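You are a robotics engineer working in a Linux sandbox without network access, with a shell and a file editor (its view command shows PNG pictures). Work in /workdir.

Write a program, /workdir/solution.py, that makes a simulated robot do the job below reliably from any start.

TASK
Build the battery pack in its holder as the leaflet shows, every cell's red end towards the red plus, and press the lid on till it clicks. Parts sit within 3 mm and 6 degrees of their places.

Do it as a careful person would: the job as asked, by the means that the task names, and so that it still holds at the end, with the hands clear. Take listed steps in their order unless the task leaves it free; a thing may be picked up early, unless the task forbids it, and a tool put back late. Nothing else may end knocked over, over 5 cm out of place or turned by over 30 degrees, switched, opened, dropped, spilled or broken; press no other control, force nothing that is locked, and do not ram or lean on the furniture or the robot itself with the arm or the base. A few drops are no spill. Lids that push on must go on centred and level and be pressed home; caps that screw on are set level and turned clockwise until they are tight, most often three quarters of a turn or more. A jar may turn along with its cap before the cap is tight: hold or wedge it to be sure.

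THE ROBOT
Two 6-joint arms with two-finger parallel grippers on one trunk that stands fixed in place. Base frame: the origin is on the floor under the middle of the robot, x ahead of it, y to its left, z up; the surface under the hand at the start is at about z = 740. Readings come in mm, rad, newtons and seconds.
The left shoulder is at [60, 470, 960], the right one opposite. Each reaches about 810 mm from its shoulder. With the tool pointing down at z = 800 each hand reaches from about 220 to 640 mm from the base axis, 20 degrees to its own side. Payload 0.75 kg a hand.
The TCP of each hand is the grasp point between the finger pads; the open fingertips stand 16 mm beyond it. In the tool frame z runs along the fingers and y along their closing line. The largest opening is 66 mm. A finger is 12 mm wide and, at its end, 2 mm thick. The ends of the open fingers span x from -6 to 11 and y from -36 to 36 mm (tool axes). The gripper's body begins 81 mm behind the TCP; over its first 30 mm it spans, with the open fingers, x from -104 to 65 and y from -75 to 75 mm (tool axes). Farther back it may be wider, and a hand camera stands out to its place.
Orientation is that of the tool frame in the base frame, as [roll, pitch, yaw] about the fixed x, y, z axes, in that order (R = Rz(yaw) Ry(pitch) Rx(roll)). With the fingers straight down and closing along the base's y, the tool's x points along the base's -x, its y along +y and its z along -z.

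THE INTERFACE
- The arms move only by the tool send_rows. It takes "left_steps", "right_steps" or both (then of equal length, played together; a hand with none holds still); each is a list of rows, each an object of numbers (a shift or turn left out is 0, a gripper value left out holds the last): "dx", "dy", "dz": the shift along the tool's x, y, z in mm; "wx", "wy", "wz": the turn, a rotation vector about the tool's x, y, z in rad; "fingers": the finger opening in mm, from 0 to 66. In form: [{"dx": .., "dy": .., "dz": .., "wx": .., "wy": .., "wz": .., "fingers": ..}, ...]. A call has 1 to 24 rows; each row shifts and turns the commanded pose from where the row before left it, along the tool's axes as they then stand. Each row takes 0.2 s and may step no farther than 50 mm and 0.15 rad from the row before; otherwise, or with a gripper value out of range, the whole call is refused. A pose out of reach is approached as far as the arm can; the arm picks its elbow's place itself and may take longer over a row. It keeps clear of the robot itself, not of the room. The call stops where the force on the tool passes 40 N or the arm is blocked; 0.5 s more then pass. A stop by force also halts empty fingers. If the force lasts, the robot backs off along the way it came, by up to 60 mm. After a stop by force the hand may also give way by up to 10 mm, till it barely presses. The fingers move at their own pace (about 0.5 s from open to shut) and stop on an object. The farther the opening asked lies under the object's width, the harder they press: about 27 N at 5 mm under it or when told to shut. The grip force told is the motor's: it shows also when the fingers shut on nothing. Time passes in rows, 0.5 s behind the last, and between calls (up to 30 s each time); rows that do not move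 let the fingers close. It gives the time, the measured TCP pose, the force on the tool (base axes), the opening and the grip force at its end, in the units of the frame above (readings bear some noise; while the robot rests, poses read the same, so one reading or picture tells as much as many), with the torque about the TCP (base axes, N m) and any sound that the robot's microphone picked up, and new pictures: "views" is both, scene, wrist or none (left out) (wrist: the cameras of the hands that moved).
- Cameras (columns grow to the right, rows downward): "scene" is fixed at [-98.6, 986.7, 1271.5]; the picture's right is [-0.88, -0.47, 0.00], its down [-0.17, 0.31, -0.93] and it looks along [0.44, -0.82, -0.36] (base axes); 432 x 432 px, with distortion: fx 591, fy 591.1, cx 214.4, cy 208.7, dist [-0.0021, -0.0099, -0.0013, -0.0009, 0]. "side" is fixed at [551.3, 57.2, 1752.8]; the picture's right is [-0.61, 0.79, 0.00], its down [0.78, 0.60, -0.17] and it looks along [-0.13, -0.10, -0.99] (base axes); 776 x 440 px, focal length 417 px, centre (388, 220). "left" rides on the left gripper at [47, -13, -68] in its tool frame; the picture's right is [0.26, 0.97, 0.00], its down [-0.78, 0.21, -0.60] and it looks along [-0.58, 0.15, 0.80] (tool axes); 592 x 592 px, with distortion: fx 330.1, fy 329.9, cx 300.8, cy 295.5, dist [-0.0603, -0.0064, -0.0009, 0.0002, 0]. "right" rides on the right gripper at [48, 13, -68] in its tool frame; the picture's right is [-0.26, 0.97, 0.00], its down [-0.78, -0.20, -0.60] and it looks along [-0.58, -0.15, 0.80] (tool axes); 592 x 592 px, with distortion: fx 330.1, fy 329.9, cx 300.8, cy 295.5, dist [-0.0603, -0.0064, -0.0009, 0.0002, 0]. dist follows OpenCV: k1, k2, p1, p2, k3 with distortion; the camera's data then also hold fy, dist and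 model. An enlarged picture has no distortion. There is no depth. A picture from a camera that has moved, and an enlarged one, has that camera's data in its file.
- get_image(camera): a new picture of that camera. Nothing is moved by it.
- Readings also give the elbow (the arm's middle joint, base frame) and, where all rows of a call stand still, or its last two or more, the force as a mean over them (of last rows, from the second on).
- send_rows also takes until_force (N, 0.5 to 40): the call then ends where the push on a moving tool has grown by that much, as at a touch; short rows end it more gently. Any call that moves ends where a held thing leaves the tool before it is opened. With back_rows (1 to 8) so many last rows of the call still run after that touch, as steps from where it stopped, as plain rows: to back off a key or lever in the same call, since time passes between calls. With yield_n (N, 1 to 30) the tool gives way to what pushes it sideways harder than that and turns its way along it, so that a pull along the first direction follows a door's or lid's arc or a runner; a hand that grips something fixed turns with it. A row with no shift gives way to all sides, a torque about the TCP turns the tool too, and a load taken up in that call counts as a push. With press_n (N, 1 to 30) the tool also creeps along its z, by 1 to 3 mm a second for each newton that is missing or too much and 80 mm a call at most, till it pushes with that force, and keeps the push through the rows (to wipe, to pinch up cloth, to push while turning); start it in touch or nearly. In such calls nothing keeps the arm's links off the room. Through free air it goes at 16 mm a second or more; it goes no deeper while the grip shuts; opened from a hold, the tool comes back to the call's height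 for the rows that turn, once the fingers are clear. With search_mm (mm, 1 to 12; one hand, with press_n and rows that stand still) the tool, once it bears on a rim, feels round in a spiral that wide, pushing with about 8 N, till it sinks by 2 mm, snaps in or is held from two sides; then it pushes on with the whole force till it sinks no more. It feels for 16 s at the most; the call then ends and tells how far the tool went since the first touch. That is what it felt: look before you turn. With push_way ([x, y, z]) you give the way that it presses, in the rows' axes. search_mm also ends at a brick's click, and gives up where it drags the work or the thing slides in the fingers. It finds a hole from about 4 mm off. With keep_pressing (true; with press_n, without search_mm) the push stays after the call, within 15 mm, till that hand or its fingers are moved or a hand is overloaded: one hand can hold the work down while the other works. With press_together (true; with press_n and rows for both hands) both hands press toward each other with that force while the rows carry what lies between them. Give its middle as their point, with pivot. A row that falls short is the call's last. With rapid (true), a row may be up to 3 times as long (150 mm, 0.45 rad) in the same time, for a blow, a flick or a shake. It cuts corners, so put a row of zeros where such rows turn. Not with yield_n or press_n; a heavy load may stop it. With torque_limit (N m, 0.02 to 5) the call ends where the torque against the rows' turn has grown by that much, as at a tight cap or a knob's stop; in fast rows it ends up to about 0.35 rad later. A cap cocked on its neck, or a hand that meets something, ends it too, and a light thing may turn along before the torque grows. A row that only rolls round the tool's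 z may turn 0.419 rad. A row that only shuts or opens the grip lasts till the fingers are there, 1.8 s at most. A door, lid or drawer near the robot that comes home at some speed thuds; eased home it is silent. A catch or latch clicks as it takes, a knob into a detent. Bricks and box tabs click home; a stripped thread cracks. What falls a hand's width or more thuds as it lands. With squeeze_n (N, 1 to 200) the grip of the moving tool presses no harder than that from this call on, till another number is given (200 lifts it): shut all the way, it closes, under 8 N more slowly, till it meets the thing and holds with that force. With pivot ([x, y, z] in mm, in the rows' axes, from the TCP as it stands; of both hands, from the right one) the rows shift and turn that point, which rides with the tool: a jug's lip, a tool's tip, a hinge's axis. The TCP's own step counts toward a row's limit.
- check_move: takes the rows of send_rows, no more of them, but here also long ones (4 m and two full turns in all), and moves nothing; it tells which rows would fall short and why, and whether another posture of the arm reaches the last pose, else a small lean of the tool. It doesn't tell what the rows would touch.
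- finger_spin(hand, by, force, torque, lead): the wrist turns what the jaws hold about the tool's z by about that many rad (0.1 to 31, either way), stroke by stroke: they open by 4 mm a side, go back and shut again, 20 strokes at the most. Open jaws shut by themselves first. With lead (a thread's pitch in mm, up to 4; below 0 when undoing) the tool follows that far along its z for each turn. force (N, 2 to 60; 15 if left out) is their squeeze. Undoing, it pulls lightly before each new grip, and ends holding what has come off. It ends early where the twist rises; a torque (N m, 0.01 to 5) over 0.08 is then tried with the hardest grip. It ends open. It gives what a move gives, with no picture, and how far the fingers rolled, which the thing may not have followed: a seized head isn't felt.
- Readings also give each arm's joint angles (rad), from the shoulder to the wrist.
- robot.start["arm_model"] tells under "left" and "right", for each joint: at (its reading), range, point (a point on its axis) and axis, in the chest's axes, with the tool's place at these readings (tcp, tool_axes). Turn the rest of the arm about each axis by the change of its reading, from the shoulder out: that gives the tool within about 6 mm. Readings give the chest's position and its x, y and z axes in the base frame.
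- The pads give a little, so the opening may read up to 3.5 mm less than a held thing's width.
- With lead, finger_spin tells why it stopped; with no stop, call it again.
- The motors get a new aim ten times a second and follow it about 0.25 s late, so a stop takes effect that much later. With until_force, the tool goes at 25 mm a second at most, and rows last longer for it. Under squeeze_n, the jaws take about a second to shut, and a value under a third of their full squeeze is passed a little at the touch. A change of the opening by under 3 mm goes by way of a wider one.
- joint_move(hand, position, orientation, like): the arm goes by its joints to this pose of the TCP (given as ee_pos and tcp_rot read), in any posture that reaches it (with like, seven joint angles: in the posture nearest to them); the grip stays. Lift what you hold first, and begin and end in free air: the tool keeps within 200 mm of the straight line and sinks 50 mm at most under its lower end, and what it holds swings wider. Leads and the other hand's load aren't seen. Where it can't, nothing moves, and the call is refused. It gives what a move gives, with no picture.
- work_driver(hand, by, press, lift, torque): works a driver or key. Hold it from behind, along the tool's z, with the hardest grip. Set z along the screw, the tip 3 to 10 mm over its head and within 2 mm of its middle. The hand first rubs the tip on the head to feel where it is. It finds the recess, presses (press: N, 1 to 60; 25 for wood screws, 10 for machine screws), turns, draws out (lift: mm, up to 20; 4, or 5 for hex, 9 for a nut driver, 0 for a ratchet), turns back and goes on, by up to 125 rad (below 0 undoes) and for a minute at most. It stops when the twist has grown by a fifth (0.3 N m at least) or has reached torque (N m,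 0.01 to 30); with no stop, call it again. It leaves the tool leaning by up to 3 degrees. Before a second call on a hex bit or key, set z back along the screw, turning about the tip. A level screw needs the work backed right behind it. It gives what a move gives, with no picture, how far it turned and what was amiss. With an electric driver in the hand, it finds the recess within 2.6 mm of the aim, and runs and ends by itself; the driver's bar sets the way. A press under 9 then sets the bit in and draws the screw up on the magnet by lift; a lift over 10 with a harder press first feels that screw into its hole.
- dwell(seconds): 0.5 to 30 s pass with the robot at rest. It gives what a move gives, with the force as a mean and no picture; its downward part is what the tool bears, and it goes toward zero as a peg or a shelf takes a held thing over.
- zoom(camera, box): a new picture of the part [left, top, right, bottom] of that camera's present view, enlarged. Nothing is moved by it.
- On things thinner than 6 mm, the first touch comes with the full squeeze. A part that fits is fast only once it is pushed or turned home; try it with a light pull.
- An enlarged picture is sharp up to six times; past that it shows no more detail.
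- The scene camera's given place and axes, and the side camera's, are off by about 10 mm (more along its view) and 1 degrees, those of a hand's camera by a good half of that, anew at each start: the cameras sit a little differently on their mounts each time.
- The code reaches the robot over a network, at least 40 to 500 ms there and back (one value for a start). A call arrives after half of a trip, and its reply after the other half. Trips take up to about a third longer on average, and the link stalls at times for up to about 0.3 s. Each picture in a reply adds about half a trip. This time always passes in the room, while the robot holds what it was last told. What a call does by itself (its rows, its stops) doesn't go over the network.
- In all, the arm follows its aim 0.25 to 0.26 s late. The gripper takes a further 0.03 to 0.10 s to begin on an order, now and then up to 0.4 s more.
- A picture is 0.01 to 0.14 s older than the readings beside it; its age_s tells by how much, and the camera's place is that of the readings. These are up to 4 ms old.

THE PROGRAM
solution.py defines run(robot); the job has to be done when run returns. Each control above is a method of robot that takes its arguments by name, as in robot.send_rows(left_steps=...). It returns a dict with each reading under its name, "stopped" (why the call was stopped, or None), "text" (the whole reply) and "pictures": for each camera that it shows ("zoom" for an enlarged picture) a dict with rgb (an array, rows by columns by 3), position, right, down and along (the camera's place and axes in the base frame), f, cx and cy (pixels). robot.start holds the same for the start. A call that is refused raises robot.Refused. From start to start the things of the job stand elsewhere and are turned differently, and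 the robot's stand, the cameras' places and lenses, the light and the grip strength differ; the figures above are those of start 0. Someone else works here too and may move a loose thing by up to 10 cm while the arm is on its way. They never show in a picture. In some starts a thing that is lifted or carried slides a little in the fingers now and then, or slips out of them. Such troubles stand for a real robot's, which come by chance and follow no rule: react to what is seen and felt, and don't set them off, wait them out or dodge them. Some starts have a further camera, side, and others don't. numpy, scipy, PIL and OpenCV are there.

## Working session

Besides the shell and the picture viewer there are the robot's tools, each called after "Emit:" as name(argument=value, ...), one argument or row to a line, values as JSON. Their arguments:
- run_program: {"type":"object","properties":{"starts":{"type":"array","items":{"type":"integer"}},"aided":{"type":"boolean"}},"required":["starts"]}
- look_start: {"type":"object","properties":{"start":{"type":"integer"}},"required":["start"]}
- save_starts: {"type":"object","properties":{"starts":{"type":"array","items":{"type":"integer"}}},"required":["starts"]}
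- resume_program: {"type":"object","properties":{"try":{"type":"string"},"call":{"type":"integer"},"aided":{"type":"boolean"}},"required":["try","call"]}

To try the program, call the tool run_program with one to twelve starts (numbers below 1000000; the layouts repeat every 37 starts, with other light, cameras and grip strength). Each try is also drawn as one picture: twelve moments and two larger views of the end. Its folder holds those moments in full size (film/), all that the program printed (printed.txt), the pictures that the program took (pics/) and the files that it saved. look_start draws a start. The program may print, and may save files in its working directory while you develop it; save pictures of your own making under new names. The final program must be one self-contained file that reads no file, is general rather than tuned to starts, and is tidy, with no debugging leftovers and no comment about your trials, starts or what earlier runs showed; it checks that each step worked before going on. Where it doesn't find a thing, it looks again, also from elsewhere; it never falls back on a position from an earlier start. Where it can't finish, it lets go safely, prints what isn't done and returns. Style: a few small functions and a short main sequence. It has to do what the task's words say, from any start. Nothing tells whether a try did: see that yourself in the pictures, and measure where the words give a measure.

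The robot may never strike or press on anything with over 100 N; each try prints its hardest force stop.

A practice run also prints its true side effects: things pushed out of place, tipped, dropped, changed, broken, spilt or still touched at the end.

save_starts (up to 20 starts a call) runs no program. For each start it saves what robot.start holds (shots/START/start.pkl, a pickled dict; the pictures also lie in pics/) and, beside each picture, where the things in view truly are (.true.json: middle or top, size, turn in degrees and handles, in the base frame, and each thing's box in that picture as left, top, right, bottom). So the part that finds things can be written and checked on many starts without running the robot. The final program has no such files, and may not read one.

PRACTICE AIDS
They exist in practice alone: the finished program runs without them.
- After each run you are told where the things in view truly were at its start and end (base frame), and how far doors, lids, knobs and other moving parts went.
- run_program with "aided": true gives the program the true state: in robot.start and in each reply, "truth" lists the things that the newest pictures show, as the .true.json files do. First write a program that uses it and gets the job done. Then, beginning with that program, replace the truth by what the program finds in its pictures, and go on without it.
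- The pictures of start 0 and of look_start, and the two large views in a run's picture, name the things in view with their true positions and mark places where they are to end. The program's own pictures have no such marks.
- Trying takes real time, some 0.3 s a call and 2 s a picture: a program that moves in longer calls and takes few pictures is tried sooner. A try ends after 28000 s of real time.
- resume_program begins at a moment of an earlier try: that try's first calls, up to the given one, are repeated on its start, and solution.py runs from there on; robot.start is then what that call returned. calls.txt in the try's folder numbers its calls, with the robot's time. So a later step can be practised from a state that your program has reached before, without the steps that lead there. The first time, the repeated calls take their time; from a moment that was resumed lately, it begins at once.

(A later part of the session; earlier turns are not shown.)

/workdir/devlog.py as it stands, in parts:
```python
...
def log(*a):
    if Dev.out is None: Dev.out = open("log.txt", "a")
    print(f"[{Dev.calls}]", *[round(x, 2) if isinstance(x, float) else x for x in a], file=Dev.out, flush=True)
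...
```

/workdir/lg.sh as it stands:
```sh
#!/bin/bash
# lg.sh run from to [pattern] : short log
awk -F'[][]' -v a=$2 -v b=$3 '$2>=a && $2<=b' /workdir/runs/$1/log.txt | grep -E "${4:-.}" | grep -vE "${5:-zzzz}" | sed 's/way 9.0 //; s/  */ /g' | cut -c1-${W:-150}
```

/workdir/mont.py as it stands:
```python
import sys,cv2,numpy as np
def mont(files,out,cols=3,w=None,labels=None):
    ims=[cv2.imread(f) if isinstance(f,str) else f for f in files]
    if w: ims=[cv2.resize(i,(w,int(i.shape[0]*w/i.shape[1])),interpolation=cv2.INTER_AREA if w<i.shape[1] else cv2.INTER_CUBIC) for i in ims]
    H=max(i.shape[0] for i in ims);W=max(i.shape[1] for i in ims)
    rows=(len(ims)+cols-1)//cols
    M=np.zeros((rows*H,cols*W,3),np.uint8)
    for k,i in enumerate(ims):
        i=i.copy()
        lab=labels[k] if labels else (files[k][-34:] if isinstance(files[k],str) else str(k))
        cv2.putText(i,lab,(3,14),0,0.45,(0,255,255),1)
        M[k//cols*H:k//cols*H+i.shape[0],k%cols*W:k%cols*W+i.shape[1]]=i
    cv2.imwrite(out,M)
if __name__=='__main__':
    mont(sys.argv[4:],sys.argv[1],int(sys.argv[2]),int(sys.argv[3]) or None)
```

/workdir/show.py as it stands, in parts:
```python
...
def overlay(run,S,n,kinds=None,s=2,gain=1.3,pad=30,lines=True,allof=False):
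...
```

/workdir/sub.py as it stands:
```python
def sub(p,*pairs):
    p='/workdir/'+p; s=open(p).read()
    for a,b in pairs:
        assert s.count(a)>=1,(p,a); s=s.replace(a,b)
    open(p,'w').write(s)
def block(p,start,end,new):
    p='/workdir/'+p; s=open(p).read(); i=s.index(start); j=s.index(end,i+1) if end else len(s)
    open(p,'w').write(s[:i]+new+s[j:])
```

```bash
cd /workdir && W=170 ./lg.sh 020_start28 407 640 "PLAN|down|above|rest|stopped|LOST|shifted|easiest|grasp|square|cutout|body" | head -70
```

```text
[407] rest connector True [-0.27 -0.02 -0.02 -0.02 -0.08 0.12]
[407] PLAN cutout 5.39 right at (280.9 155.2 748.6 | -0.0 0.0 -123.9) grip (4.6 -0.0 20.4 | 0.0 -28.0 180.0) direct True
[410] see cutout 0.94/13 (282.6 153.8 749.4 | 0.0 0.1 -125.2) [ 0.17 2.23 0.81 0.05 0.11 -1.28]
[412] square [ 0.96 -0.58 -0.18 0.06 -0.16 0.37]
[415] TEXT ["right hand out of reach, approached as far as the arm can: row 1 (row 1: the arm would meet the robot's body; short by 6.0 mm and 0.0 rad)"]
[418] TEXT ["right hand out of reach, approached as far as the arm can: row 1 (row 1: the arm would meet the robot's body; short by 5.0 mm and 0.0 rad)"]
[422] grasp cutout 0.0 (2.4 0.0 24.1 | 0.0 -28.7 180.0) was (2.4 0.6 24.1 | 0.3 -28.7 -179.9)
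[424] LOST cutout (282.1 154.1 788.7 | -0.2 0.3 -124.8)
[428] see cutout 0.85/7 way 1.0 (280.4 155.9 748.6 | -0.0 0.0 -123.1) 
[428] NOT cutout 0.39/7 way 1.0 (221.4 226.3 748.4 | -0.0 0.0 -93.0) 
[428] NOT cutout 0.00/0 way 1.0 (474.4 -24.8 748.5 | 0.0 -0.0 -105.0) 
[428] PLAN cutout 5.47 right at (280.4 155.9 748.6 | -0.0 0.0 -123.4) grip (4.6 -0.0 20.4 | 0.0 -28.0 180.0) direct True
[433] see cutout 0.93/13 (282.8 154.4 749.2 | 0.0 0.1 -123.7) [-0.05 2.83 0.66 0.05 0.06 -0.23]
[435] square [-3.17 -1.39 -0.76 0.06 -0.71 -0.13]
[441] TEXT ["right hand out of reach, approached as far as the arm can: row 1 (row 1: the arm would meet the robot's body; short by 5.0 mm and 0.0 rad)"]
[442] TEXT ["right hand out of reach, approached as far as the arm can: row 1 (row 1: the arm would meet the robot's body; short by 5.0 mm and 0.0 rad)"]
[445] TEXT ["right hand out of reach, approached as far as the arm can: row 1 (row 1: the arm would meet the robot's body; short by 4.0 mm and 0.0 rad)"]
[446] TEXT ["right hand out of reach, approached as far as the arm can: row 1 (row 1: the arm would meet the robot's body; short by 5.0 mm and 0.0 rad)"]
[450] grasp cutout 0.0 (2.7 0.0 25.7 | 0.0 -27.6 180.0) was (2.7 1.2 25.7 | 0.0 -27.6 -179.9)
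[452] LOST cutout (282.7 156.5 790.3 | -0.4 0.7 -123.5)
[456] see cutout 0.89/7 way 1.0 (280.4 156.2 748.6 | -0.0 0.0 -122.8) 
[456] NOT cutout 0.53/6 way 1.0 (222.0 235.0 748.5 | -0.0 0.0 -93.4) 
[456] NOT cutout 0.00/0 way 1.0 (474.7 -23.3 748.5 | 0.0 -0.0 -105.0) 
[456] PLAN cutout 5.48 right at (280.4 156.2 748.6 | -0.0 0.0 -123.1) grip (4.6 -0.0 20.4 | 0.0 -28.0 180.0) direct True
[461] see cutout 0.93/13 (282.3 154.8 749.3 | 0.0 0.2 -123.0) [0.17 2.32 0.68 0.04 0.14 0.07]
[463] square [ 0.56 3.83 -0.08 -0.24 -0.14 -0.05]
[471] TEXT ["right hand out of reach, approached as far as the arm can: row 1 (row 1: the arm would meet the robot's body; short by 5.0 mm and 0.0 rad)"]
[473] TEXT ["right hand out of reach, approached as far as the arm can: row 1 (row 1: the arm would meet the robot's body; short by 3.0 mm and 0.0 rad)"]
[474] TEXT ["right hand out of reach, approached as far as the arm can: row 1 (row 1: the arm would meet the robot's body; short by 3.0 mm and 0.0 rad)"]
[478] grasp cutout 0.0 (3.4 0.0 25.5 | 0.0 -27.9 180.0) was (3.4 -1.7 25.5 | 0.1 -27.9 179.7)
[480] LOST cutout (279.3 156.3 787.0 | -0.1 -0.0 -123.0)
[484] see cutout 0.88/7 way 1.0 (279.9 156.6 748.6 | -0.0 0.0 -122.8) 
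[484] NOT cutout 0.46/6 way 1.0 (221.9 235.0 748.4 | -0.0 0.0 -93.1) 
[484] NOT cutout 0.00/0 way 1.0 (475.4 -23.6 748.5 | 0.0 -0.0 -105.0) 
[484] PLAN cutout 5.49 right at (279.9 156.6 748.6 | -0.0 0.0 -123.0) grip (4.6 -0.0 20.4 | 0.0 -28.0 180.0) direct True
[489] see cutout 0.94/13 (281.8 155.4 749.3 | 0.0 0.1 -123.1) [-0.06 2.18 0.7 0.04 0.09 -0.13]
[491] square [ 1.86 2.52 0.77 -0.18 0.12 0.05]
[495] TEXT ["right hand out of reach, approached as far as the arm can: row 1 (row 1: the arm would meet the robot's body; short by 4.0 mm and 0.0 rad)"]
[498] grasp cutout 8.7 (5.6 0.0 21.7 | 0.0 -28.3 180.0) was (5.6 0.3 21.7 | 0.2 -28.3 179.6)
[501] see cutout 0.96/4 (281.0 159.4 792.2 | -0.3 1.3 -123.2) [ 0.81 0. -0.95 0.05 0.32 0.01]
[501] easiest 0.06 (484.2 -155.1 759.6 | -0.1 -0.1 -91.2)
[504] shifted 0.78 0.95
[504] see cutout 0.95/4 (479.3 -154.5 787.8 | -1.1 7.3 -91.2) [-0.1 -0. 1.94 0. 7.3 0. ]
[506] see cutout 0.72/4 (482.2 -150.0 778.9 | -0.1 0.2 -91.1) [-0. -0. 0. -0. 0.01 -0. ]
[506] square [ 4.48 2.43 -0.18 0.05 -0.35 -0.11]
[516] above [-0.02 0.47 1.56 -0.02 0.45 -0.33]
[517] down 8.0 [-0.31 0.57 1.29 0.15 0.6 0. ]
[521] shifted 0.7 0.98
[521] see cutout 0.98/4 (481.6 -154.2 777.7 | -0.5 3.4 -90.9) [ 0.23 -0. 0.64 0.05 3.62 0.04]
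[521] square [ 0.27 2.76 1.12 0.5 -3.57 -0.4 ]
[524] above [-0.21 0.46 2.25 -0.89 3.22 0.45]
[525] down 8.0 [-1.28 2.2 1.95 -0.67 3.46 0.43]
[529] see cutout 0.98/4 (480.8 -152.3 777.1 | -0.3 -0.3 -91.3) [ 0.01 0. -0.06 0.05 -0.16 0.04]
[529] square [3.16 4.15 1.65 0.33 0.16 0.1 ]
[532] above [-0.45 0.27 2.84 -0.52 -0.21 0.09]
[533] down 8.0 [ 1.15 1.77 -0.41 -0.11 0.2 -0.21]
[537] shifted 0.74 0.95
[537] see cutout 0.95/4 (483.6 -153.9 778.9 | -0.2 7.2 -91.1) [ 0.27 0. 2.41 -0.07 7.43 -0.11]
[537] square [-0.13 1.28 -0.03 0.24 -7.44 -0.11]
[538] square [-1.11 1.54 1.24 0.05 0.53 0.17]
[547] above [ 0.81 1.06 1.61 0.38 0.15 -0.46]
[551] shifted 0.29 0.69
[551] see cutout 0.69/2 (482.9 -152.8 777.4 | -0.2 -4.2 -90.9) [-1.17 -0. 1.04 0. -4.04 0. ]
[551] square [ 1.86 2.68 1.2 0.19 4.09 -0.33]
[554] above [ 0.08 -0.14 2.47 -0.17 -4.15 0.18]
[555] down 8.0 [ 0.04 1.01 1.91 0.12 -3.91 0.21]
[559] see cutout 0.89/2 (484.0 -153.7 778.3 | 0.2 -0.2 -91.0) [ 0.02 -0. -0.09 0. -0.34 0. ]
[559] square [ 1.05 -0.28 0.55 -0.19 0.09 -0.31]
[569] above [ 0.12 0.72 1.81 0.3 -0.15 -0.13]
[570] down 8.0 [-0.82 2.39 1.68 0.47 -0.14 -0.05]
```

```bash
cd /workdir && W=170 ./lg.sh 020_start33 612 693 . "see plate|NOT plate|holder|shell|board|connector|cutout" | head -70; python show.py s=.8 cols=4 lines=1 020_start33 616 656 670 675 693 722 020_start4 310 321 && echo ok
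```

```text
[612] view right tool (568.6 -136.7 818.8 | 179.3 -20.9 90.0) open 65.9
[612] NOT cell 0.00/0 (567.5 7.5 760.9 | -1.9 0.4 -90.1) [ 0. -0. -0. 0. -0. 0.]
[612] see cell 0.74/20 (566.9 -61.4 760.5 | 0.3 1.3 -90.4) [-0.02 -0.25 0.2 0.23 0.17 -0.02]
[612] see cell 0.87/18 (566.7 -130.3 760.7 | 0.1 0.2 -90.2) [-0.25 -0.01 0.37 0.07 0.22 -0.03]
[612] rest cell True [-0.14 -0.25 -0.01 0.02 0.2 -0.06]
[612] CHECKPOINT cell real 1288 cpu 85
[612] PLAN cell 5.57 right at (560.3 -265.6 755.1 | -0.0 0.0 -89.6) grip (19.9 0.0 9.1 | 0.0 35.0 0.0) direct True
[613] F r t1057 miss -3 4 6 13 -1 -13 | lag 0 -1 -2 10 4 -8 | F [4. 0. 3.] step -339 -168 489 376 -118 -628 
[615] view right tool (559.0 -286.5 796.2 | -179.9 -35.5 90.2) open 65.9
[615] see cell 0.87/37 (560.0 -265.5 756.1 | -0.0 0.2 -89.7) [-0.1 -0.31 1.07 0. 0.15 -0.05]
[617] F r t1062 miss -1 -22 -8 -9 6 61 | lag -4 -26 1 -12 11 65 | F [-24. -4. 20.] step 2 46 -10 14 -31 -27 
[617] square [-6.75 -5.12 10.76 0.98 0.09 -2.29]
[618] TEXT ['stops so far: 1, the hardest at 40 N', 'stopped in row 7 (right hand): the force on the tool passed its limit at 40 N (the readings are from after the stop);
[618] F r t1064 miss -2 -26 -1 -4 6 51 | lag 0 0 0 0 0 0 | F [0. 1. 1.] step 2 22 8 9 -6 -61 
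[618] square [-7.36 -3.96 11.44 0.95 -0.14 -2.05]
[619] TEXT ['stops so far: 1, the hardest at 40 N']
[619] F r t1067 miss -2 -23 -4 -3 5 53 | lag -5 -28 4 -6 11 57 | F [-19. -4. 14.] step 2 26 1 4 -6 -51 
[619] square [-7.47 -4.75 11.01 1.02 -0.19 -2.14]
[620] TEXT ['stops so far: 2, the hardest at 40 N', 'stopped in row 7 (right hand): the force on the tool passed its limit at 40 N (the readings are from after the stop);
[620] F r t1069 miss -1 -25 -2 -5 9 48 | lag 0 0 0 0 0 0 | F [ 1. -0. 1.] step 2 23 4 3 -5 -53 
[620] square [-7.68 -3.44 11.09 0.76 -0.14 -1.76]
[621] TEXT ['stops so far: 2, the hardest at 40 N']
[621] F r t1071 miss 0 -26 -1 -2 4 45 | lag 0 -30 8 -5 9 49 | F [-23. -3. 15.] step 0 25 2 5 -9 -48 
[622] TEXT ['stops so far: 2, the hardest at 40 N']
[622] S r t1072 miss -3 -7 -2 2 -2 -16 | lag -6 7 -9 -1 2 -12 | F [9. 0. 9.] step 3 0 18 6 -12 -10 [ 1.01 2.99 -2.21]
[623] TEXT ['stops so far: 2, the hardest at 40 N']
[623] S r t1073 miss 1 -3 -3 -2 -1 -7 | lag 2 11 -11 -5 2 -3 | F [10. 2. 9.] step 0 0 9 1 0 -3 [ 1.09 1.79 -2.64]
[624] TEXT ['stops so far: 2, the hardest at 40 N']
[624] S r t1074 miss 0 -2 -2 0 1 -14 | lag 2 14 -9 -3 4 -11 | F [11. 1. 8.] step 0 0 7 1 0 0 [ 1.04 0.41 -2.7 ]
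[625] TEXT ['stops so far: 2, the hardest at 40 N']
[625] S r t1075 miss 1 -1 -4 -5 3 -4 | lag 2 11 -11 -8 8 -4 | F [10. 3. 10.] step 0 0 6 4 -6 0 [ 0.89 0.21 -2.66]
[626] TEXT ['stops so far: 2, the hardest at 40 N']
[626] S r t1076 miss 0 -2 -2 -2 0 -6 | lag 2 6 -9 -5 4 -2 | F [ 9. 1. 12.] step 0 0 6 6 -8 0 [ 0.95 0.53 -2.75]
[627] TEXT ['stops so far: 2, the hardest at 40 N']
[627] S r t1077 miss 0 -2 1 1 -3 -11 | lag -1 5 -6 -2 2 -7 | F [10. 2. 12.] step 0 0 5 3 -4 0 [ 0.61 0.35 -2.62]
[628] TEXT ['stops so far: 2, the hardest at 40 N']
[628] S r t1078 miss 0 -5 1 -2 -2 3 | lag -3 -10 7 -5 2 2 | F [-9. -2. 16.] step 1 5 -1 1 -2 0 [ 0.92 0.84 -2.89]
[629] TEXT ['stops so far: 2, the hardest at 40 N']
[629] S r t1080 miss -2 -6 0 -2 1 3 | lag -5 -10 6 -5 6 5 | F [-13. -4. 17.] step 2 6 -1 3 -3 0 [ 1.03 1.64 -3.07]
[630] TEXT ['stops so far: 2, the hardest at 40 N']
[630] S r t1080 miss -2 -2 -4 -1 0 -2 | lag -5 7 -12 -4 5 2 | F [10. -0. 15.] step 2 0 9 5 -7 -6 [ 0.71 1.66 -2.79]
[631] TEXT ['stops so far: 2, the hardest at 40 N']
[631] S r t1082 miss 5 7 11 8 -2 -13 | lag 2 20 3 5 3 -9 | F [3. 0. 3.] step 1 0 7 1 -1 0 [-1.21 -5.61 4.66]
[632] TEXT ['stops so far: 2, the hardest at 40 N']
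[632] S r t1083 miss 1 17 6 3 1 -9 | lag 4 13 14 2 3 -5 | F [-16. -1. 7.] step -5 16 -21 0 0 -2 [-5.68 -5.95 8.25]
[633] TEXT ['stops so far: 2, the hardest at 40 N']
[633] S r t1084 miss 0 5 2 2 1 17 | lag 3 1 9 4 1 16 | F [-20. -1. 8.] step -1 10 -20 0 0 0 [-1.77 -2.17 2.42]
[634] TEXT ['stops so far: 2, the hardest at 40 N']
[634] grasp cell 19.5 (19.9 0.0 6.2 | 0.0 35.1 0.0) was (19.9 -1.8 6.2 | 0.9 35.1 -0.2)
[635] TEXT ['stops so far: 2, the hardest at 40 N']
[635] F r t1086 miss -3 13 3 5 4 -18 | lag 0 56 -5 8 -1 -22 | F [ 17. 4. -13.] step 0 -30 3 -12 18 22 
[636] TEXT ['stops so far: 2, the hardest at 40 N']
[636] F r t1088 miss -2 4 9 8 2 -16 | lag -5 46 3 11 -3 -21 | F [ 7. 1. -8.] step 2 -54 0 -23 24 49 
[637] view right tool (555.5 -287.1 792.7 | 179.5 -35.6 90.3) open 17.0
[637] NOT cell 0.00/0 (567.5 7.6 760.9 | -1.9 0.4 -90.1) [-0. 0. -0. -0. 0. 0.]
[637] NOT cell 0.00/0 (567.2 -61.3 760.4 | 0.2 1.2 -90.4) [ 0. 0. -0. -0. 0. -0.]
[637] NOT cell 0.00/0 (566.6 -130.3 760.3 | 0.0 0.1 -90.3) [ 0. 0. -0. 0. 0. 0.]
[637] shifted 0.82 0.9
[637] see cell 0.90/29 (555.4 -267.8 785.8 | 0.9 6.8 -90.1) [ 0.13 -0.21 -0.58 0.45 6.36 -0.12]
[637] easiest 6.46 (545.0 8.4 769.7 | 8.0 -0.1 -90.2)
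[638] TEXT ['stops so far: 2, the hardest at 40 N']
[638] F r t1093 miss -2 6 0 -5 1 2 | lag -5 5 -8 -8 6 6 | F [3. 1. 4.] step 534 306 -719 -377 -22 791 
[639] view right tool (544.5 -13.1 804.6 | 171.6 -28.0 93.7) open 17.0
[639] NOT cell 0.28/20 (567.6 7.7 760.6 | -1.3 0.5 -90.1) [-0.2 -0.19 -0.29 0.58 0.16 0.09]
[639] NOT cell 0.00/0 (567.3 -61.4 760.4 | 0.2 1.2 -90.5) [ 0. -0. -0. 0. 0. -0.]
[639] NOT cell 0.00/0 (566.7 -130.4 760.3 | 0.0 0.2 -90.3) [ 0. -0. -0. -0. 0. 0.]
[639] see cell 0.74/29 (545.4 6.2 795.9 | 7.6 -0.5 -90.5) [ 0.1 -0.02 0.03 -0.32 -0.17 -0.09]
[640] TEXT ['stops so far: 2, the hardest at 40 N']
[640] F r t1096 miss 0 4 6 -4 5 -2 | lag -3 3 -3 -6 10 3 | F [-15. -12. 3.] step 2 9 7 10 -26 -14 
[641] view right tool (542.9 -13.4 793.3 | 171.6 -27.9 94.2) open 17.0[ WARN:0@0.120] global loadsave.cpp:275 findDecoder imread_('/workdir/runs/020_start33/v616.png'): can't open/read file: check file path/integrity
Traceback (most recent call last):
  File "/workdir/show.py", line 27, in <module>
    n,*k=a.split(':');A.append(overlay(run,S,int(n),k,opt['s'],opt['gain'],opt['pad'],opt['lines'],True));Lb.append(run+' '+a)
                               ~~~~~~~^^^^^^^^^^^^^^^^^^^^^^^^^^^^^^^^^^^^^^^^^^^^^^^^^^^^^^^^^^^^^^^^^^
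  File "/workdir/show.py", line 12, in overlay
    im=cv2.resize(np.clip(im*float(gain),0,255).astype('u1'),None,fx=s,fy=s,interpolation=cv2.INTER_CUBIC);B=[]
                          ~~^~~~~~~~~~~~
TypeError: unsupported operand type(s) for *: 'NoneType' and 'float'
```

```bash
cd /workdir && python - <<'E'
from sub import sub
sub('show.py',("n,*k=a.split(':');A.append(overlay(run,S,int(n),k,","n,*k=a.split(':');n=min((int(f.split('/v')[-1][:-4]) for f in glob.glob(f'/workdir/runs/{run}/v*.png')),key=lambda v:abs(v-int(n)));a=':'.join([str(n)]+k);A.append(overlay(run,S,int(n),k,"))
E
python show.py s=.75 cols=4 lines=1 020_start33 656 675 693 020_start4 310 020_start28 504 537 020_start0 554 641 && echo ok
```

```text
ok
```

View /workdir/tmp/m.png

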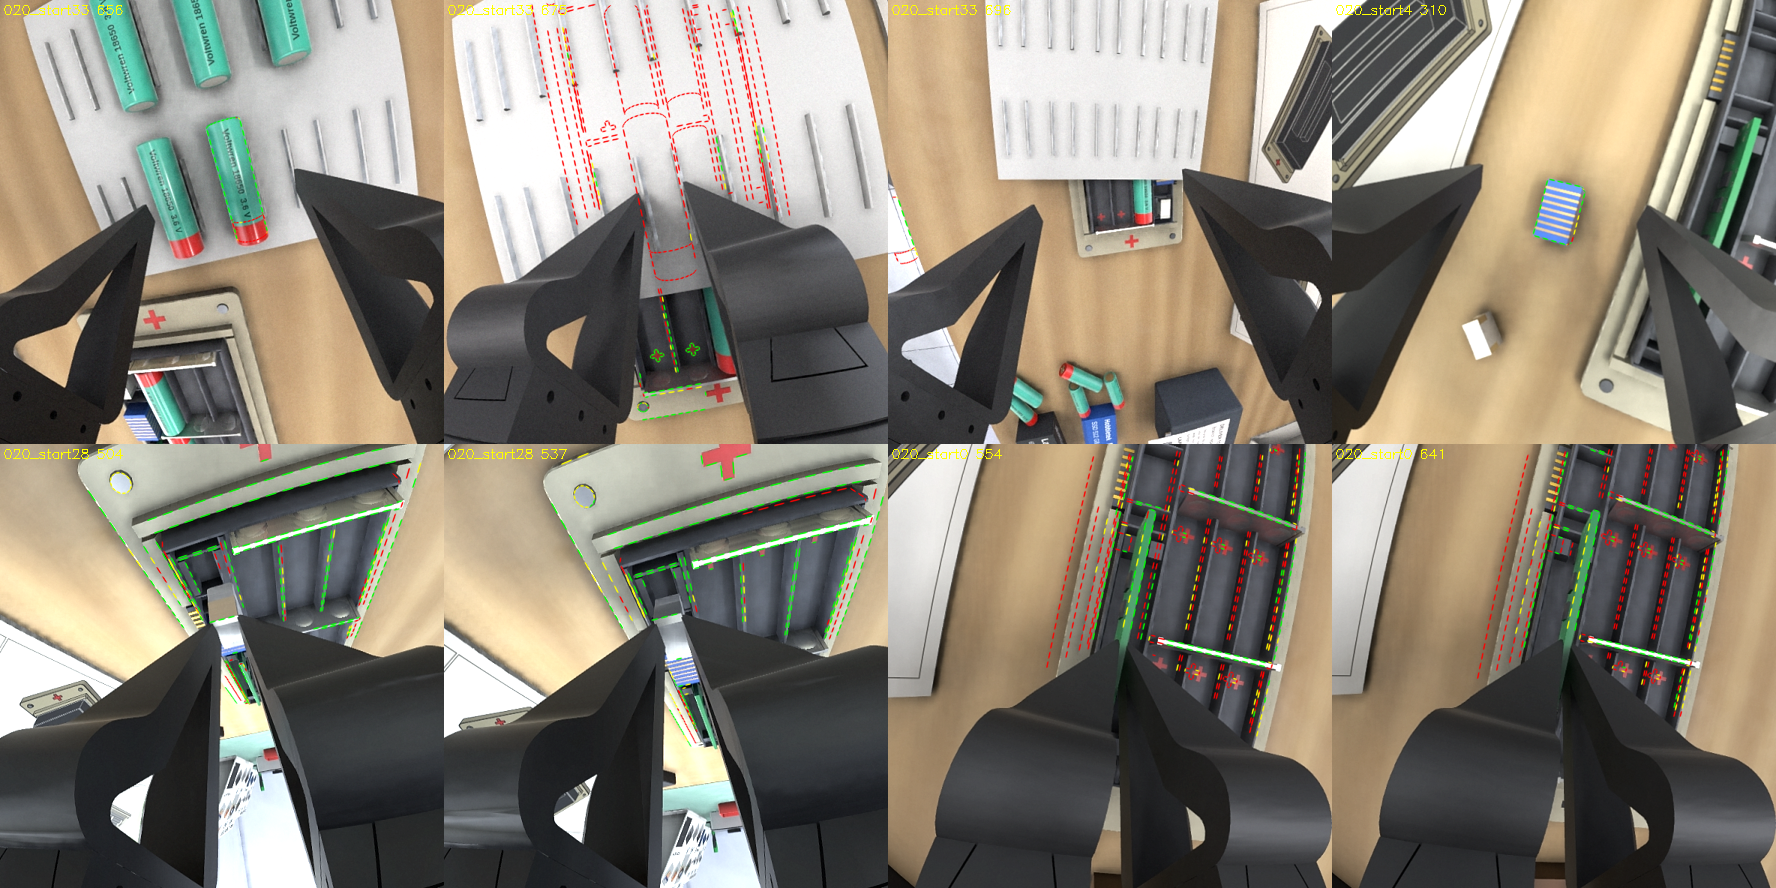

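```bash
cd /workdir && W=130 ./lg.sh 020_start0 0 560 "holder|shell|fingers|offset|CHECK" "0.00/0" | head -120
```

```text
[7] fingers [np.float64(0.8901448269351208), np.float64(0.838011528517575)] [-0.66 -5.48 -6.06 0.44 -0.23 -0.04]
[7] see holder 0.76/173 way 1.0 (495.8 -14.4 741.1 | -2.3 -1.7 -90.7) 
[10] see holder 0.76/187 (510.8 5.2 737.4 | -0.5 1.5 -90.8) [-7.57 -1.08 -2.64 -0.5 1.49 0.67]
[14] see holder 0.76/207 (543.2 27.3 738.7 | -0.5 0.2 -86.0) [ 0.57 -2.54 -1.27 -0.55 0.22 -0.56]
[16] see holder 0.74/224 (553.9 30.9 742.3 | 0.6 -0.5 -85.8) [ 1.95 0.35 2.28 0.61 -0.54 -0.35]
[19] see holder 0.69/186 (558.9 40.9 741.7 | 0.3 -0.2 -84.2) [ 1.91 1.09 1.76 0.34 -0.24 0.06]
[23] see holder 0.68/174 (558.2 48.2 740.4 | -0.1 0.3 -83.7) [-1.41 0.07 0.47 -0.08 0.28 0.05]
[25] see holder 0.75/206 (565.1 54.7 740.0 | -0.0 0.0 -82.8) [-0.56 -0.12 0.05 -0.02 0.01 -0.02]
[33] fingers [np.float64(0.7303068974649598), np.float64(0.8446961545930712)] [-3.65 2.48 1.86 0.11 -0.09 -0.22]
[33] see holder 0.74/179 way 1.0 (511.2 -16.8 733.0 | 1.0 -2.6 -89.0) [ 66.17 -65.65 -6.98 0.86 -2.6 -6.51]
[35] see holder 0.75/170 (513.6 -5.3 739.2 | -0.0 0.1 -89.3) [ 1.48 -4.18 -0.82 -0.05 0.08 0.19]
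[38] see holder 0.74/208 (511.3 -14.6 738.2 | -0.5 -0.4 -90.4) [ 4.04 0.76 -1.84 -0.47 -0.38 -0.01]
[42] see holder 0.72/220 (514.9 -8.6 740.9 | 0.6 -0.2 -90.3) [ 1.45 0.67 0.84 0.61 -0.19 -0.34]
[45] see holder 0.64/181 (514.1 -9.8 740.5 | 0.2 -0.1 -90.3) [ 1.7 1.58 0.45 0.15 -0.1 0. ]
[48] see holder 0.71/189 (512.8 -7.5 740.1 | 0.1 -0.1 -90.4) [ 0.22 -0.61 0.05 0.06 -0.11 -0.21]
[50] see holder 0.71/152 (513.8 -8.7 739.4 | 0.2 -0.2 -90.3) [ 1.41 0.64 -0.64 0.15 -0.18 -0.09]
[52] see shell 0.57/305 way 1.0 (351.3 -0.6 737.7 | 0.3 -0.2 -85.2) 
[52] NOT shell 0.11/242 way -1.0 (221.0 -16.7 741.1 | 0.1 -0.3 -180.0) 
[52] NOT shell 0.09/227 way -1.0 (142.5 -114.9 740.7 | 0.2 0.1 -98.8) 
[72] CHECKPOINT surveyed real 245 cpu 29
[72] left offset [ 10. -4. 6. -52. -24. 15.] sd [1.3 2.3 3.1 1. 0.9 3.4] mount [-1.28 -5.5 -6.12 0.46 0.14 -0.06] sd [0.25 0.15 0.
[72] right offset [-12. -5. -2. 40. -21. 4.] sd [1.4 2.1 3. 1.2 0.9 3.3] mount [-3.49 2.26 1.81 -0.21 -0.13 -0.17] sd [0.2 0.16 0.
[72] holder True False (512.8 -7.9 740.1 | 0.0 -0.0 -90.3) 
[72] shell True False (351.3 -0.7 738.4 | 0.3 -0.2 -85.2) 
[72] PLAN shell 3.5 right at (351.3 -0.7 738.4 | 0.3 -0.2 -85.2) grip (20.4 -11.1 19.5 | 0.0 28.0 0.0) direct True
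[75] see shell 0.70/496 (351.5 -0.9 739.8 | 0.0 -0.5 -85.3) [ 0.23 0.26 1.4 -0.26 -0.31 -0.13]
[83] grasp shell 24.2 (20.3 -11.1 19.4 | 0.0 28.4 0.0) was (20.3 -10.7 19.4 | 0.6 28.4 0.2)
[86] see shell 0.68/287 (351.8 -4.3 770.1 | -0.5 -1.3 -85.1) [ 2.02 -0.16 -0.6 -0.55 -0.31 0.2 ]
[88] see shell 0.72/287 (444.2 -6.0 777.3 | 0.2 0.2 -90.5) [ 0.07 -0.04 -0.04 -0.01 0.01 -0.02]
[90] see holder 0.65/35 (512.7 -7.9 740.4 | 0.0 -0.1 -90.4) [ 0.24 -0.33 0.32 -0.01 -0.09 -0.07]
[90] see shell 0.69/287 (517.4 -3.3 769.3 | 0.2 0.4 -90.3) [ 0.02 0. 0.02 0.03 -0.01 -0.01]
[105] see holder 0.65/34 (512.8 -7.8 740.3 | 0.0 -0.1 -90.3) [ 0.16 -0.17 0.2 -0. -0.05 -0.04]
[105] see shell 0.69/286 (517.5 -5.4 768.0 | 0.7 0.9 -90.4) [-0.02 0.03 0.1 0.05 0.4 -0.1 ]
[119] see holder 0.66/34 (513.0 -7.8 740.1 | 0.0 -0.0 -90.3) [ 0.06 0.04 0.03 0.02 -0.02 -0.04]
[119] see shell 0.70/287 (516.5 -3.8 769.8 | 0.7 0.6 -90.2) [ 0.02 0.02 0.01 0.04 -0.09 -0.09]
[130] see holder 0.66/47 (512.9 -7.7 740.2 | 0.1 -0.1 -90.3) [ 0.01 -0.04 0.07 0.03 -0.04 -0.01]
[130] see shell 0.71/287 (513.6 -5.6 762.5 | -0.4 -0.5 -90.5) [ 0.07 0.04 -0.07 0.06 -0.34 -0.18]
[143] see holder 0.46/52 (513.0 -7.8 740.2 | 0.0 -0.1 -90.3) [ 0.09 -0.04 0.1 0.01 -0.03 -0.04]
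[143] see shell 0.70/287 (518.1 -4.8 767.3 | 0.7 0.4 -90.4) [ 0.01 0.01 -0. 0.07 -0.05 -0.05]
[152] see holder 0.65/33 (513.1 -7.7 740.0 | 0.0 -0.1 -90.3) [-0.01 0.12 -0.08 0.01 -0.04 -0. ]
[152] see shell 0.72/288 (512.9 -8.2 764.5 | 0.1 -0.5 -90.4) [ 0.07 0.03 -0.05 0.09 -0.31 -0.11]
[164] see holder 0.57/209 (512.3 -7.0 740.1 | 0.1 -0.2 -90.2) [-0.65 -0.73 -0.03 0.06 -0.13 0.03]
[164] see shell 0.76/513 (512.6 -7.1 749.0 | -0.1 -0.2 -90.2) [-0.45 -0.58 0.9 -0.18 -0.21 0.01]
[164] rest shell True [-0.39 -0.54 0.75 -0.17 -0.2 0.01]
[164] CHECKPOINT shell real 436 cpu 36
[180] see holder 0.50/66 (514.0 -6.3 739.5 | 0.0 0.1 -90.1) [-1.09 0.61 -0.7 -0.01 0.09 0.12]
[180] NOT shell 0.10/25 (512.4 -6.7 748.9 | -0.1 -0.2 -90.2) [ 0.01 -0.19 -0.01 0.01 0. 0.03]
[182] see holder 0.39/142 (515.1 -5.4 740.5 | 0.3 0.1 -90.2) [-1.66 1.95 0.32 0.22 0.07 0.05]
[182] NOT shell 0.18/274 (512.7 -7.3 750.0 | -0.3 -0.3 -90.4) [ 0.38 -0.04 1.11 -0.14 -0.1 -0.17]
[184] see holder 0.40/132 (513.7 -6.8 740.2 | 0.1 0.0 -90.3) [-0.44 0.46 0.07 0.02 0.03 -0.07]
[184] NOT shell 0.19/254 (512.6 -7.5 750.1 | -0.3 -0.4 -90.4) [ 0.56 -0.15 1.18 -0.2 -0.15 -0.17]
[196] see holder 0.40/130 (514.0 -6.9 740.5 | 0.1 -0.1 -90.3) [-0.4 0.66 0.37 0.05 -0.04 -0.03]
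[196] NOT shell 0.18/240 (513.2 -8.3 749.2 | -0.2 -0.2 -90.3) [ 1.32 0.32 0.33 -0.05 -0.01 0.02]
[205] see holder 0.40/134 (513.6 -7.0 740.2 | 0.1 -0.0 -90.3) [-0.35 0.23 0.04 0.02 -0.02 -0.02]
[205] NOT shell 0.18/246 (513.0 -8.3 749.1 | -0.2 -0.2 -90.3) [ 1.35 0.21 0.24 -0.07 -0.01 0.04]
[215] see holder 0.40/131 (513.7 -6.8 740.5 | 0.1 -0.1 -90.3) [-0.52 0.32 0.38 0.03 -0.06 -0.04]
[215] NOT shell 0.18/248 (513.2 -8.2 748.9 | -0.1 -0.2 -90.2) [ 1.28 0.36 0.05 0.01 -0. 0.07]
[224] see holder 0.41/130 (513.6 -7.0 740.3 | 0.0 -0.1 -90.3) [-0.38 0.19 0.22 0.01 -0.04 -0.02]
[224] NOT shell 0.18/243 (513.2 -8.3 748.8 | -0.1 -0.2 -90.2) [ 1.37 0.38 -0.06 -0.01 -0.02 0.05]
[234] see holder 0.40/135 (513.7 -6.9 740.3 | 0.1 -0.0 -90.3) [-0.37 0.31 0.16 0.03 -0.02 -0.02]
[234] NOT shell 0.18/250 (513.2 -8.1 748.9 | -0.2 -0.3 -90.3) [ 1.15 0.35 0.01 -0.06 -0.05 0.02]
[246] see holder 0.39/131 (513.8 -7.0 740.1 | 0.1 -0.0 -90.3) [-0.28 0.39 0.02 0.02 0. -0.01]
[246] NOT shell 0.17/241 (513.2 -8.4 748.9 | -0.1 -0.2 -90.2) [ 1.44 0.41 0.04 0. -0.01 0.11]
[256] see holder 0.41/135 (513.6 -6.9 740.6 | 0.1 -0.1 -90.3) [-0.36 0.23 0.47 0.03 -0.07 -0.02]
[256] NOT shell 0.18/252 (513.3 -8.3 748.7 | -0.2 -0.2 -90.2) [ 1.41 0.47 -0.16 -0.07 -0.02 0.09]
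[266] see holder 0.41/153 (513.9 -6.9 740.2 | 0.1 -0.0 -90.3) [-0.38 0.46 0.13 0.06 -0.01 -0.01]
[266] NOT shell 0.18/280 (513.0 -7.8 749.2 | -0.2 -0.1 -90.3) [ 0.88 0.1 0.3 -0.03 0.14 -0.02]
[266] CHECKPOINT plate real 602 cpu 42
[279] see holder 0.45/34 (514.5 -6.5 739.3 | 0.0 0.1 -90.2) [-0.73 1. -0.79 -0.04 0.1 0.13]
[281] see holder 0.39/178 (514.8 -6.0 740.3 | 0.1 0.1 -90.4) [-1.13 1.27 0.19 0.06 0.1 -0.07]
[281] NOT shell 0.19/488 (513.1 -7.9 749.4 | -0.2 -0.3 -90.3) [ 0.84 0.32 0.6 -0.07 -0.08 -0.05]
[283] see holder 0.37/157 (513.8 -7.1 740.3 | -0.0 -0.0 -90.4) [-0.33 0.14 0.24 -0.06 -0.02 -0.04]
[283] NOT shell 0.19/483 (513.1 -8.0 749.3 | -0.2 -0.3 -90.3) [ 0.9 0.37 0.48 -0.03 -0.07 -0.01]
[295] see holder 0.37/171 (514.3 -7.0 739.9 | 0.1 -0.0 -90.4) [-0.43 0.62 -0.22 0.02 0.02 0.01]
[295] NOT shell 0.19/478 (513.1 -7.6 749.3 | -0.2 -0.3 -90.4) [ 0.57 0.36 0.49 -0.06 -0.07 -0.05]
[295] CHECKPOINT plate real 648 cpu 46
[307] see holder 0.42/28 (513.6 -6.2 738.1 | -0.1 0.2 -90.3) [-1.07 0.07 -1.94 -0.1 0.22 0.08]
[309] NOT holder 0.34/139 (514.4 -6.8 739.8 | 0.0 0.1 -90.3) [-0.51 0.88 -0.23 -0. 0.1 0.01]
[309] see shell 0.74/415 (509.8 -5.9 749.7 | -0.5 0.0 -90.3) [-1.1 -2.83 0.93 -0.37 0.25 -0.05]
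[311] NOT holder 0.29/162 (514.1 -6.9 740.2 | 0.1 0.0 -90.3) [-0.26 0.81 0.14 0.05 0.06 0.03]
[311] see shell 0.75/423 (510.5 -6.6 749.2 | -0.5 -0.1 -90.4) [ 0.09 -0.06 0.18 -0.11 0.02 -0.01]
[326] NOT holder 0.32/136 (513.8 -6.9 740.1 | 0.1 0.0 -90.3) [-0.38 0.54 -0.01 0.02 0.07 0.04]
[326] see shell 0.75/446 (510.2 -6.5 749.3 | -0.5 -0.0 -90.4) [-0.17 -0.37 0.26 -0.06 0.09 -0.03]
[337] NOT holder 0.28/155 (514.2 -6.7 740.3 | 0.1 0.1 -90.3) [-0.52 0.93 0.19 0.09 0.1 0.04]
[337] see shell 0.75/385 (510.3 -6.5 749.2 | -0.5 -0.1 -90.4) [-0.02 -0. 0.17 -0.04 0.04 0.02]
[349] NOT holder 0.27/168 (514.0 -6.7 740.1 | 0.1 0.1 -90.3) [-0.59 0.73 0.01 0.05 0.1 0.06]
[349] see shell 0.76/403 (509.8 -6.7 749.3 | -0.5 -0.0 -90.5) [ 0.09 -0.52 0.18 -0.04 0.06 -0.09]
[358] NOT holder 0.28/171 (513.9 -6.7 740.0 | 0.1 0.1 -90.3) [-0.64 0.61 -0.07 0.04 0.09 0.09]
[358] see shell 0.74/414 (509.7 -6.6 749.2 | -0.5 -0.1 -90.5) [ 0. -0.35 0.11 -0.06 0.03 -0.04]
[368] NOT holder 0.27/169 (514.0 -6.6 740.0 | 0.1 0.1 -90.3) [-0.75 0.67 -0.08 0.04 0.1 0.1 ]
[368] see shell 0.74/409 (509.8 -6.6 749.1 | -0.6 -0.1 -90.5) [-0.08 -0.1 0.03 -0.05 0.02 -0.01]
[379] NOT holder 0.16/133 (512.5 -6.7 739.5 | -0.1 0.0 -90.3) [-0.55 -0.78 -0.54 -0.09 0.06 0.08]
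[379] see shell 0.74/414 (510.1 -6.5 749.2 | -0.5 -0.1 -90.3) [-0.15 0.32 0.15 -0.01 0.02 0.11]
[389] NOT holder 0.26/162 (514.9 -6.5 739.8 | 0.1 0.1 -90.3) [-0.86 1.55 -0.3 0.07 0.15 0.1 ]
[389] see shell 0.74/417 (509.2 -5.6 749.1 | -0.6 -0.0 -90.4) [-0.94 -0.8 -0.03 -0.05 0.04 0.04]
[389] CHECKPOINT plate real 823 cpu 53
[404] NOT holder 0.02/16 (513.4 -7.4 740.0 | 0.0 -0.0 -90.4) [ 0. -0.02 -0.03 -0. -0. 0. ]
[414] NOT holder 0.02/20 (513.3 -7.4 740.0 | 0.0 -0.0 -90.4) [ 0. -0.09 -0.09 -0.01 0. -0. ]
[431] see holder 0.65/20 (512.5 -7.2 739.2 | -0.1 -0.1 -90.3) [-0.08 -0.84 -0.83 -0.12 -0.03 0.04]
[431] NOT shell 0.11/4 (509.7 -6.2 749.1 | -0.5 -0.1 -90.4) [-0. 0.17 0.03 0. 0. -0.01]
[435] see holder 0.76/102 (515.4 -8.1 740.3 | 0.2 -0.0 -90.5) [ 0.6 2.11 0.2 0.15 0.03 -0.1 ]
[435] see shell 0.38/220 (511.7 -6.9 749.1 | -0.4 -0.1 -90.3) [ 0.66 2.08 0.09 0.07 -0.01 0.05]
[437] see holder 0.78/103 (513.5 -7.4 740.0 | 0.0 -0.0 -90.3) [ 0.23 0.23 -0. 0. 0.01 0.02]
[437] see shell 0.72/222 (512.7 -6.7 749.3 | -0.4 -0.1 -90.3) [0.13 1.46 0.18 0.02 0.04 0.07]
[447] see holder 0.77/96 (513.8 -7.5 740.1 | 0.1 -0.0 -90.3) [ 0.32 0.48 0.02 0.03 -0.01 0.02]
[447] see shell 0.73/207 (512.8 -6.6 749.2 | -0.4 -0.1 -90.2) [-0.02 0.61 0.09 0.06 0.01 0.06]
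[456] see holder 0.75/89 (513.6 -7.2 740.1 | 0.0 -0.0 -90.3) [-0. 0.26 0.03 0.01 0.02 -0.01]
[456] see shell 0.72/213 (512.9 -6.5 749.3 | -0.4 -0.1 -90.2) [-0.06 0.31 0.14 0.03 0.05 0.09]
[467] see holder 0.76/93 (513.8 -7.5 740.0 | 0.1 -0.0 -90.3) [ 0.31 0.45 -0.01 0.03 0. 0.01]
[467] see shell 0.71/220 (513.1 -6.6 749.1 | -0.4 -0.1 -90.2) [ 0.06 0.26 -0.02 0.02 0.02 0.07]
[478] see holder 0.72/96 (513.8 -7.4 740.1 | 0.1 -0.0 -90.3) [ 0.14 0.49 0.07 0.03 0.01 -0.01]
[478] see shell 0.72/219 (513.9 -6.3 749.1 | -0.3 -0.1 -90.2) [-0.22 0.92 0.05 0.03 0.02 -0.04]
[489] see holder 0.73/82 (513.6 -7.2 740.1 | 0.1 -0.0 -90.3) [-0.01 0.23 0.05 0.03 0.01 0.03]
[489] see shell 0.74/218 (513.9 -6.3 749.2 | -0.3 -0.1 -90.2) [-0.1 0.36 0.08 0.03 0.03 -0.02]
[498] see holder 0.73/81 (513.8 -7.6 740.0 | 0.1 -0.0 -90.3) [ 0.42 0.41 -0.02 0.04 -0.01 0.01]
[498] see shell 0.72/195 (513.6 -6.6 749.0 | -0.4 -0.1 -90.4) [ 0.3 -0.15 -0.06 0. 0. -0.13]
[509] see holder 0.74/80 (513.8 -7.3 740.0 | 0.1 -0.0 -90.3) [0.05 0.46 0.04 0.04 0.01 0.02]
[509] see shell 0.72/217 (513.6 -6.6 749.1 | -0.3 -0.1 -90.4) [ 0.04 0.03 -0.02 0.01 0.01 -0.09]
[521] see holder 0.68/135 (513.4 -7.1 739.9 | 0.1 0.0 -90.3) [-0.21 0.07 -0.14 0.02 0.03 0.05]
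[521] see shell 0.72/280 (513.6 -6.6 749.0 | -0.4 -0.1 -90.4) [-0.02 0.01 -0.07 -0. 0.03 -0.01]
```

```bash
cd /workdir && cat > st.py <<'E'
# st.py RUN : one line of steps per start
import sys,glob,re
for d in sorted(glob.glob(f'runs/{sys.argv[1]}_start*'),key=lambda d:int(d.split('start')[1])):
    out=[]
    for l in open(d+'/log.txt'):
        w=l.split()
        if len(w)<2 or not l.startswith('['):
            if 'Trouble:' in l or 'Error' in l: out.append(' !'+l.strip()[-60:])
            continue
        if w[1]=='PLAN': out.append(f" {w[0]}{w[2][:4]}{w[4][0].upper()}{'' if w[-1]=='True' else '>'}:")
        elif w[1]=='above': out.append('a')
        elif w[1]=='down':
            v=[float(x) for x in re.findall(r'-?[\d.]+(?:e-?\d+)?',l.split(']',1)[1])]; out[-1]='+' if -v[3]>v[0]/2 else 'x'
        elif w[1]=='LOST': out.append('L')
        elif w[1]=='HOOK': out.append('H')
        elif w[1]=='table': out.append('t')
        elif w[1]=='SETBACK': out.append('S')
        elif w[1]=='TEXT' and 'stopped in' in l: out.append('F')
        elif w[1]=='TEXT' and 'reach' in l: out.append('r')
        elif w[1]=='TEXT' and 'heard' in l: out.append('('+re.search(r"heard: ([^']*)",l)[1]+')')
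    print(d.split('_')[-1],re.sub(r'(.)\1{3,}',lambda m:f'{m[1]}*{len(m[0])}',''.join(out))[:int(sys.argv[2]) if len(sys.argv)>2 else 900])
E
python st.py 020 600; W=130 ./lg.sh 020_start1 0 60 "holder|fingers" | head -20; for s in 4 6 11 20 28 33; do ./lg.sh 020_start$s 0 55 "holder" | awk '{printf "%s/%s ", substr($4,1,4), $(NF>13?(/way/?13:11):11)}' | cut -c1-250; echo; done
```

```text
start0  [72]shelR:xxxax+ [164]platL:x*7+ [266]platL:+ [295]platL:xxxaax+ [389]platL>:t [414]platR:x*7+ [521]boarL:x*5axxt [627]boarL:x*8t [744]boarL:x*8t [853]boarL:x*6aat [958]boarL:x*8t [1068]boarL:x*8t [1190]boarL:x*8t [1299]boarL:x*4axxxt !<run_path>.Trouble: a board could not be put in
start1  [84]shelL>:tL !<run_path>.Trouble: a shell could not be put in
start4  [69]shelL:+ [102]platL:+ [134]platL:x+ [170]platL:+ [199]platL>:t [224]platR:x+ [273]boarL:+ [307]connL:L [321]connL: !<run_path>.Trouble: a connector could not be put in
start6  [98]shelL:+ [127]platL:+ [160]platL:ax+ [209]platL:x+ [248]platL>:t [275]platR:xa+ [330]boarL:+ [363]connL:aa+ [407]cutoL:aa+ [457]cellR>:t [483]cellL:+ [516]cellR:F*5L [546]cellR:F*5L [575]cellR:F*5L [604]cellR:F*5L [633]cellR:F*5L [662]cellR:F*5L [691]cellR:F*5L [720]cellR:F*5L !<run_path>.Trouble: a cell could not be put in
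start11  [97]shelR:+ [129]platL:+ [162]platL:+ [188]platL>:t [213]platR:xx+ [275]platL>:t [304]platR:xa+ [353]boarL:aaxxaxaa !<run_path>.Trouble: there is no place for the board
start20  [80]shelR:xax*6tL !<run_path>.Trouble: a shell could not be put in
start28  [80]shelR:x+ [120]platL:+ [152]platL:+ [181]platL>:t [206]platR:+ [245]platL>:t [272]platR:+ [305]boarL:+ [338]connR:x*4+ [407]cutoR:rrL [428]cutoR:r*4L [456]cutoR:rrrL [484]cutoR:rxxxaxxxat [611]cutoR:+ [640]cellR:+ [670]cellR:aa+ [717]cellR:+ [747]cellR:+ [775]cellR:a+ [812]cellR:+ [839]cellR:+ [869]cellR:+ [897]cellR:+L [929]lidL>:t [959]lidR:+(snap)F !<run_path>.Trouble: a lid could not be put in
start33  [76]shelR:+ [109]platL:+ [141]platL>:t [169]platR:+ [206]platL>:t [234]platR:+ [263]platL>:t [290]platR:+ [322]boarL>:t [352]boarR:xa+ [407]connL>:t [436]connR:+ [469]cutoR:a+ [511]cellR:x+ [552]cellR:+ [583]cellR:+ [612]cellR:FF+ [652]cellR:xL [718]cellR:L [727]cellR:L [733]cellR:xaxxaxxxt [922]cellR:xaaxaaxxt [1102]cellR:aaaxaaaxt [1285]cellR:xxaxxaxxt [1465]cellR:xaxxaaaxt !<run_path>.Trouble: a cell could not be put in
[7] fingers [np.float64(0.7874824488374723), np.float64(0.7746970271358408)] [-5.43 -0.69 -8.83 -0.34 0.03 0.07]
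[7] see holder 0.64/162 way 1.0 (554.1 35.6 739.7 | -0.7 -1.7 -87.4) 
[10] see holder 0.66/201 (552.2 44.3 741.0 | 0.2 -0.2 -88.3) [-0.03 -1.66 1.03 0.15 -0.22 0.09]
[13] NOT holder 0.32/177 (546.6 40.4 737.8 | -0.2 0.4 -89.6) [ 2.17 -0.49 -2.16 -0.22 0.37 -0.55]
[16] see holder 0.61/219 (549.5 39.8 742.4 | 0.2 -0.8 -89.4) [ 2.79 2.35 2.4 0.18 -0.78 -0.38]
[19] NOT holder 0.38/181 (543.6 45.0 737.9 | -0.6 0.2 -90.0) [ 2.14 -6.32 -2.11 -0.59 0.18 -0.33]
[22] see holder 0.63/161 (546.8 48.3 739.8 | -0.4 0.4 -89.7) [-1.11 -3.09 -0.2 -0.43 0.39 -0.06]
[26] NOT holder 0.35/197 (521.4 13.2 738.9 | 0.1 0.3 -93.5) [-0.14 1.32 -1.18 0.1 0.32 -0.11]
[29] see holder 0.62/160 (518.0 14.1 738.7 | -0.4 0.2 -93.4) [-0.79 -2.08 -1.31 -0.44 0.18 -0.04]
[31] NOT holder 0.34/176 (510.0 1.0 739.5 | -0.1 0.2 -95.0) [ 1.62 0.02 -0.52 -0.12 0.22 -0.1 ]
[39] fingers [np.float64(0.953739079256391), np.float64(0.9021628251814244)] [ 6.07 -7.26 -0.93 -0.61 0.23 0.03]
[39] see holder 0.65/123 way 0.0 (556.2 45.8 740.1 | 1.2 -0.2 -87.2) [-46.88 42.23 0.12 1.2 -0.14 7.73]
[41] see holder 0.66/169 way 1.0 (560.7 43.4 741.8 | 1.9 -0.3 -87.6) [-44.9 46.89 1.75 1.94 -0.14 7.33]
[45] see holder 0.68/187 (551.7 38.1 739.1 | -0.3 -0.4 -89.8) [ 2.25 1.68 -0.89 -0.25 -0.37 0.14]
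[47] see holder 0.66/206 (552.6 42.3 739.8 | -0.2 -0.1 -89.7) [ 1.37 0.25 -0.21 -0.18 -0.08 -0.04]
[51] see holder 0.66/234 (553.4 44.9 740.3 | 0.2 -0.1 -89.8) [-0.03 0.15 0.26 0.19 -0.05 -0.22]
[53] see holder 0.64/172 (552.6 45.4 739.7 | -0.0 0.1 -89.7) [-0.31 -0.35 -0.34 -0.03 0.06 -0.02]
[57] see holder 0.70/223 (553.8 44.7 740.4 | 0.1 0.0 -89.7) [0.16 1.03 0.39 0.11 0.02 0.01]
[60] see holder 0.69/205 (552.2 45.1 740.1 | -0.1 -0.0 -89.8) [ 0.07 -0.77 0.07 -0.05 0. -0.12]
0.70/-0.4 0.72/-91.5) 0.72/-88.3) 0.71/-89.3) 0.62/-88.0) 0.72/-88.2) 0.72/-88.5) 0.73/-91.0) 0.73/-90.2) 0.66/-90.1) 0.70/-90.4) 0.73/-90.1) 0.75/-90.2) 0.68/-90.2) 

0.55/2.2 0.56/-88.8) 0.58/-89.1) 0.55/-89.5) 0.53/-90.8) 0.57/-90.7) 0.58/-90.9) 0.62/-87.4) 0.62/-89.9) 0.61/-88.9) 0.58/-89.1) 0.59/-89.5) 0.62/-89.4) 0.59/-89.3) 

0.44/-1.4 0.08/-1.5 0.56/-1.7 0.55/-90.1) 0.54/-90.0) 0.54/-89.8) 0.54/-89.4) 0.53/-89.2) 0.54/-89.5) 0.63/-88.6) 0.63/-91.3) 0.61/-91.4) 0.57/-91.3) 0.59/-91.0) 0.65/-91.0) 

0.52/3.4 0.11/1.8 0.71/4.1 0.73/-89.2) 0.72/-90.8) 0.67/-90.2) 0.63/-90.0) 0.70/-90.0) 0.64/-90.1) 0.71/-91.3) 0.73/-89.8) 0.71/-89.0) 0.62/-89.1) 0.65/-89.4) 

0.45/-1.4 0.20/-1.7 0.60/-2.5 0.60/-89.3) 0.60/-88.3) 0.58/-88.8) 0.55/-88.9) 0.56/-88.9) 0.63/-89.2) 0.67/-90.1) 0.68/-90.8) 0.64/-91.1) 0.60/-90.9) 0.62/-91.3) 

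0.65/-0.8 0.09/-0.8 0.64/-1.7 0.67/-90.0) 0.62/-87.9) 0.60/-87.8) 0.59/-88.2) 0.66/-88.2) 0.67/-88.4) 0.66/-91.6) 0.70/-90.4) 0.69/-90.4) 0.69/-90.2) 0.66/-90.3) 0.60/-90.2) 0.65/-90.4) 
```

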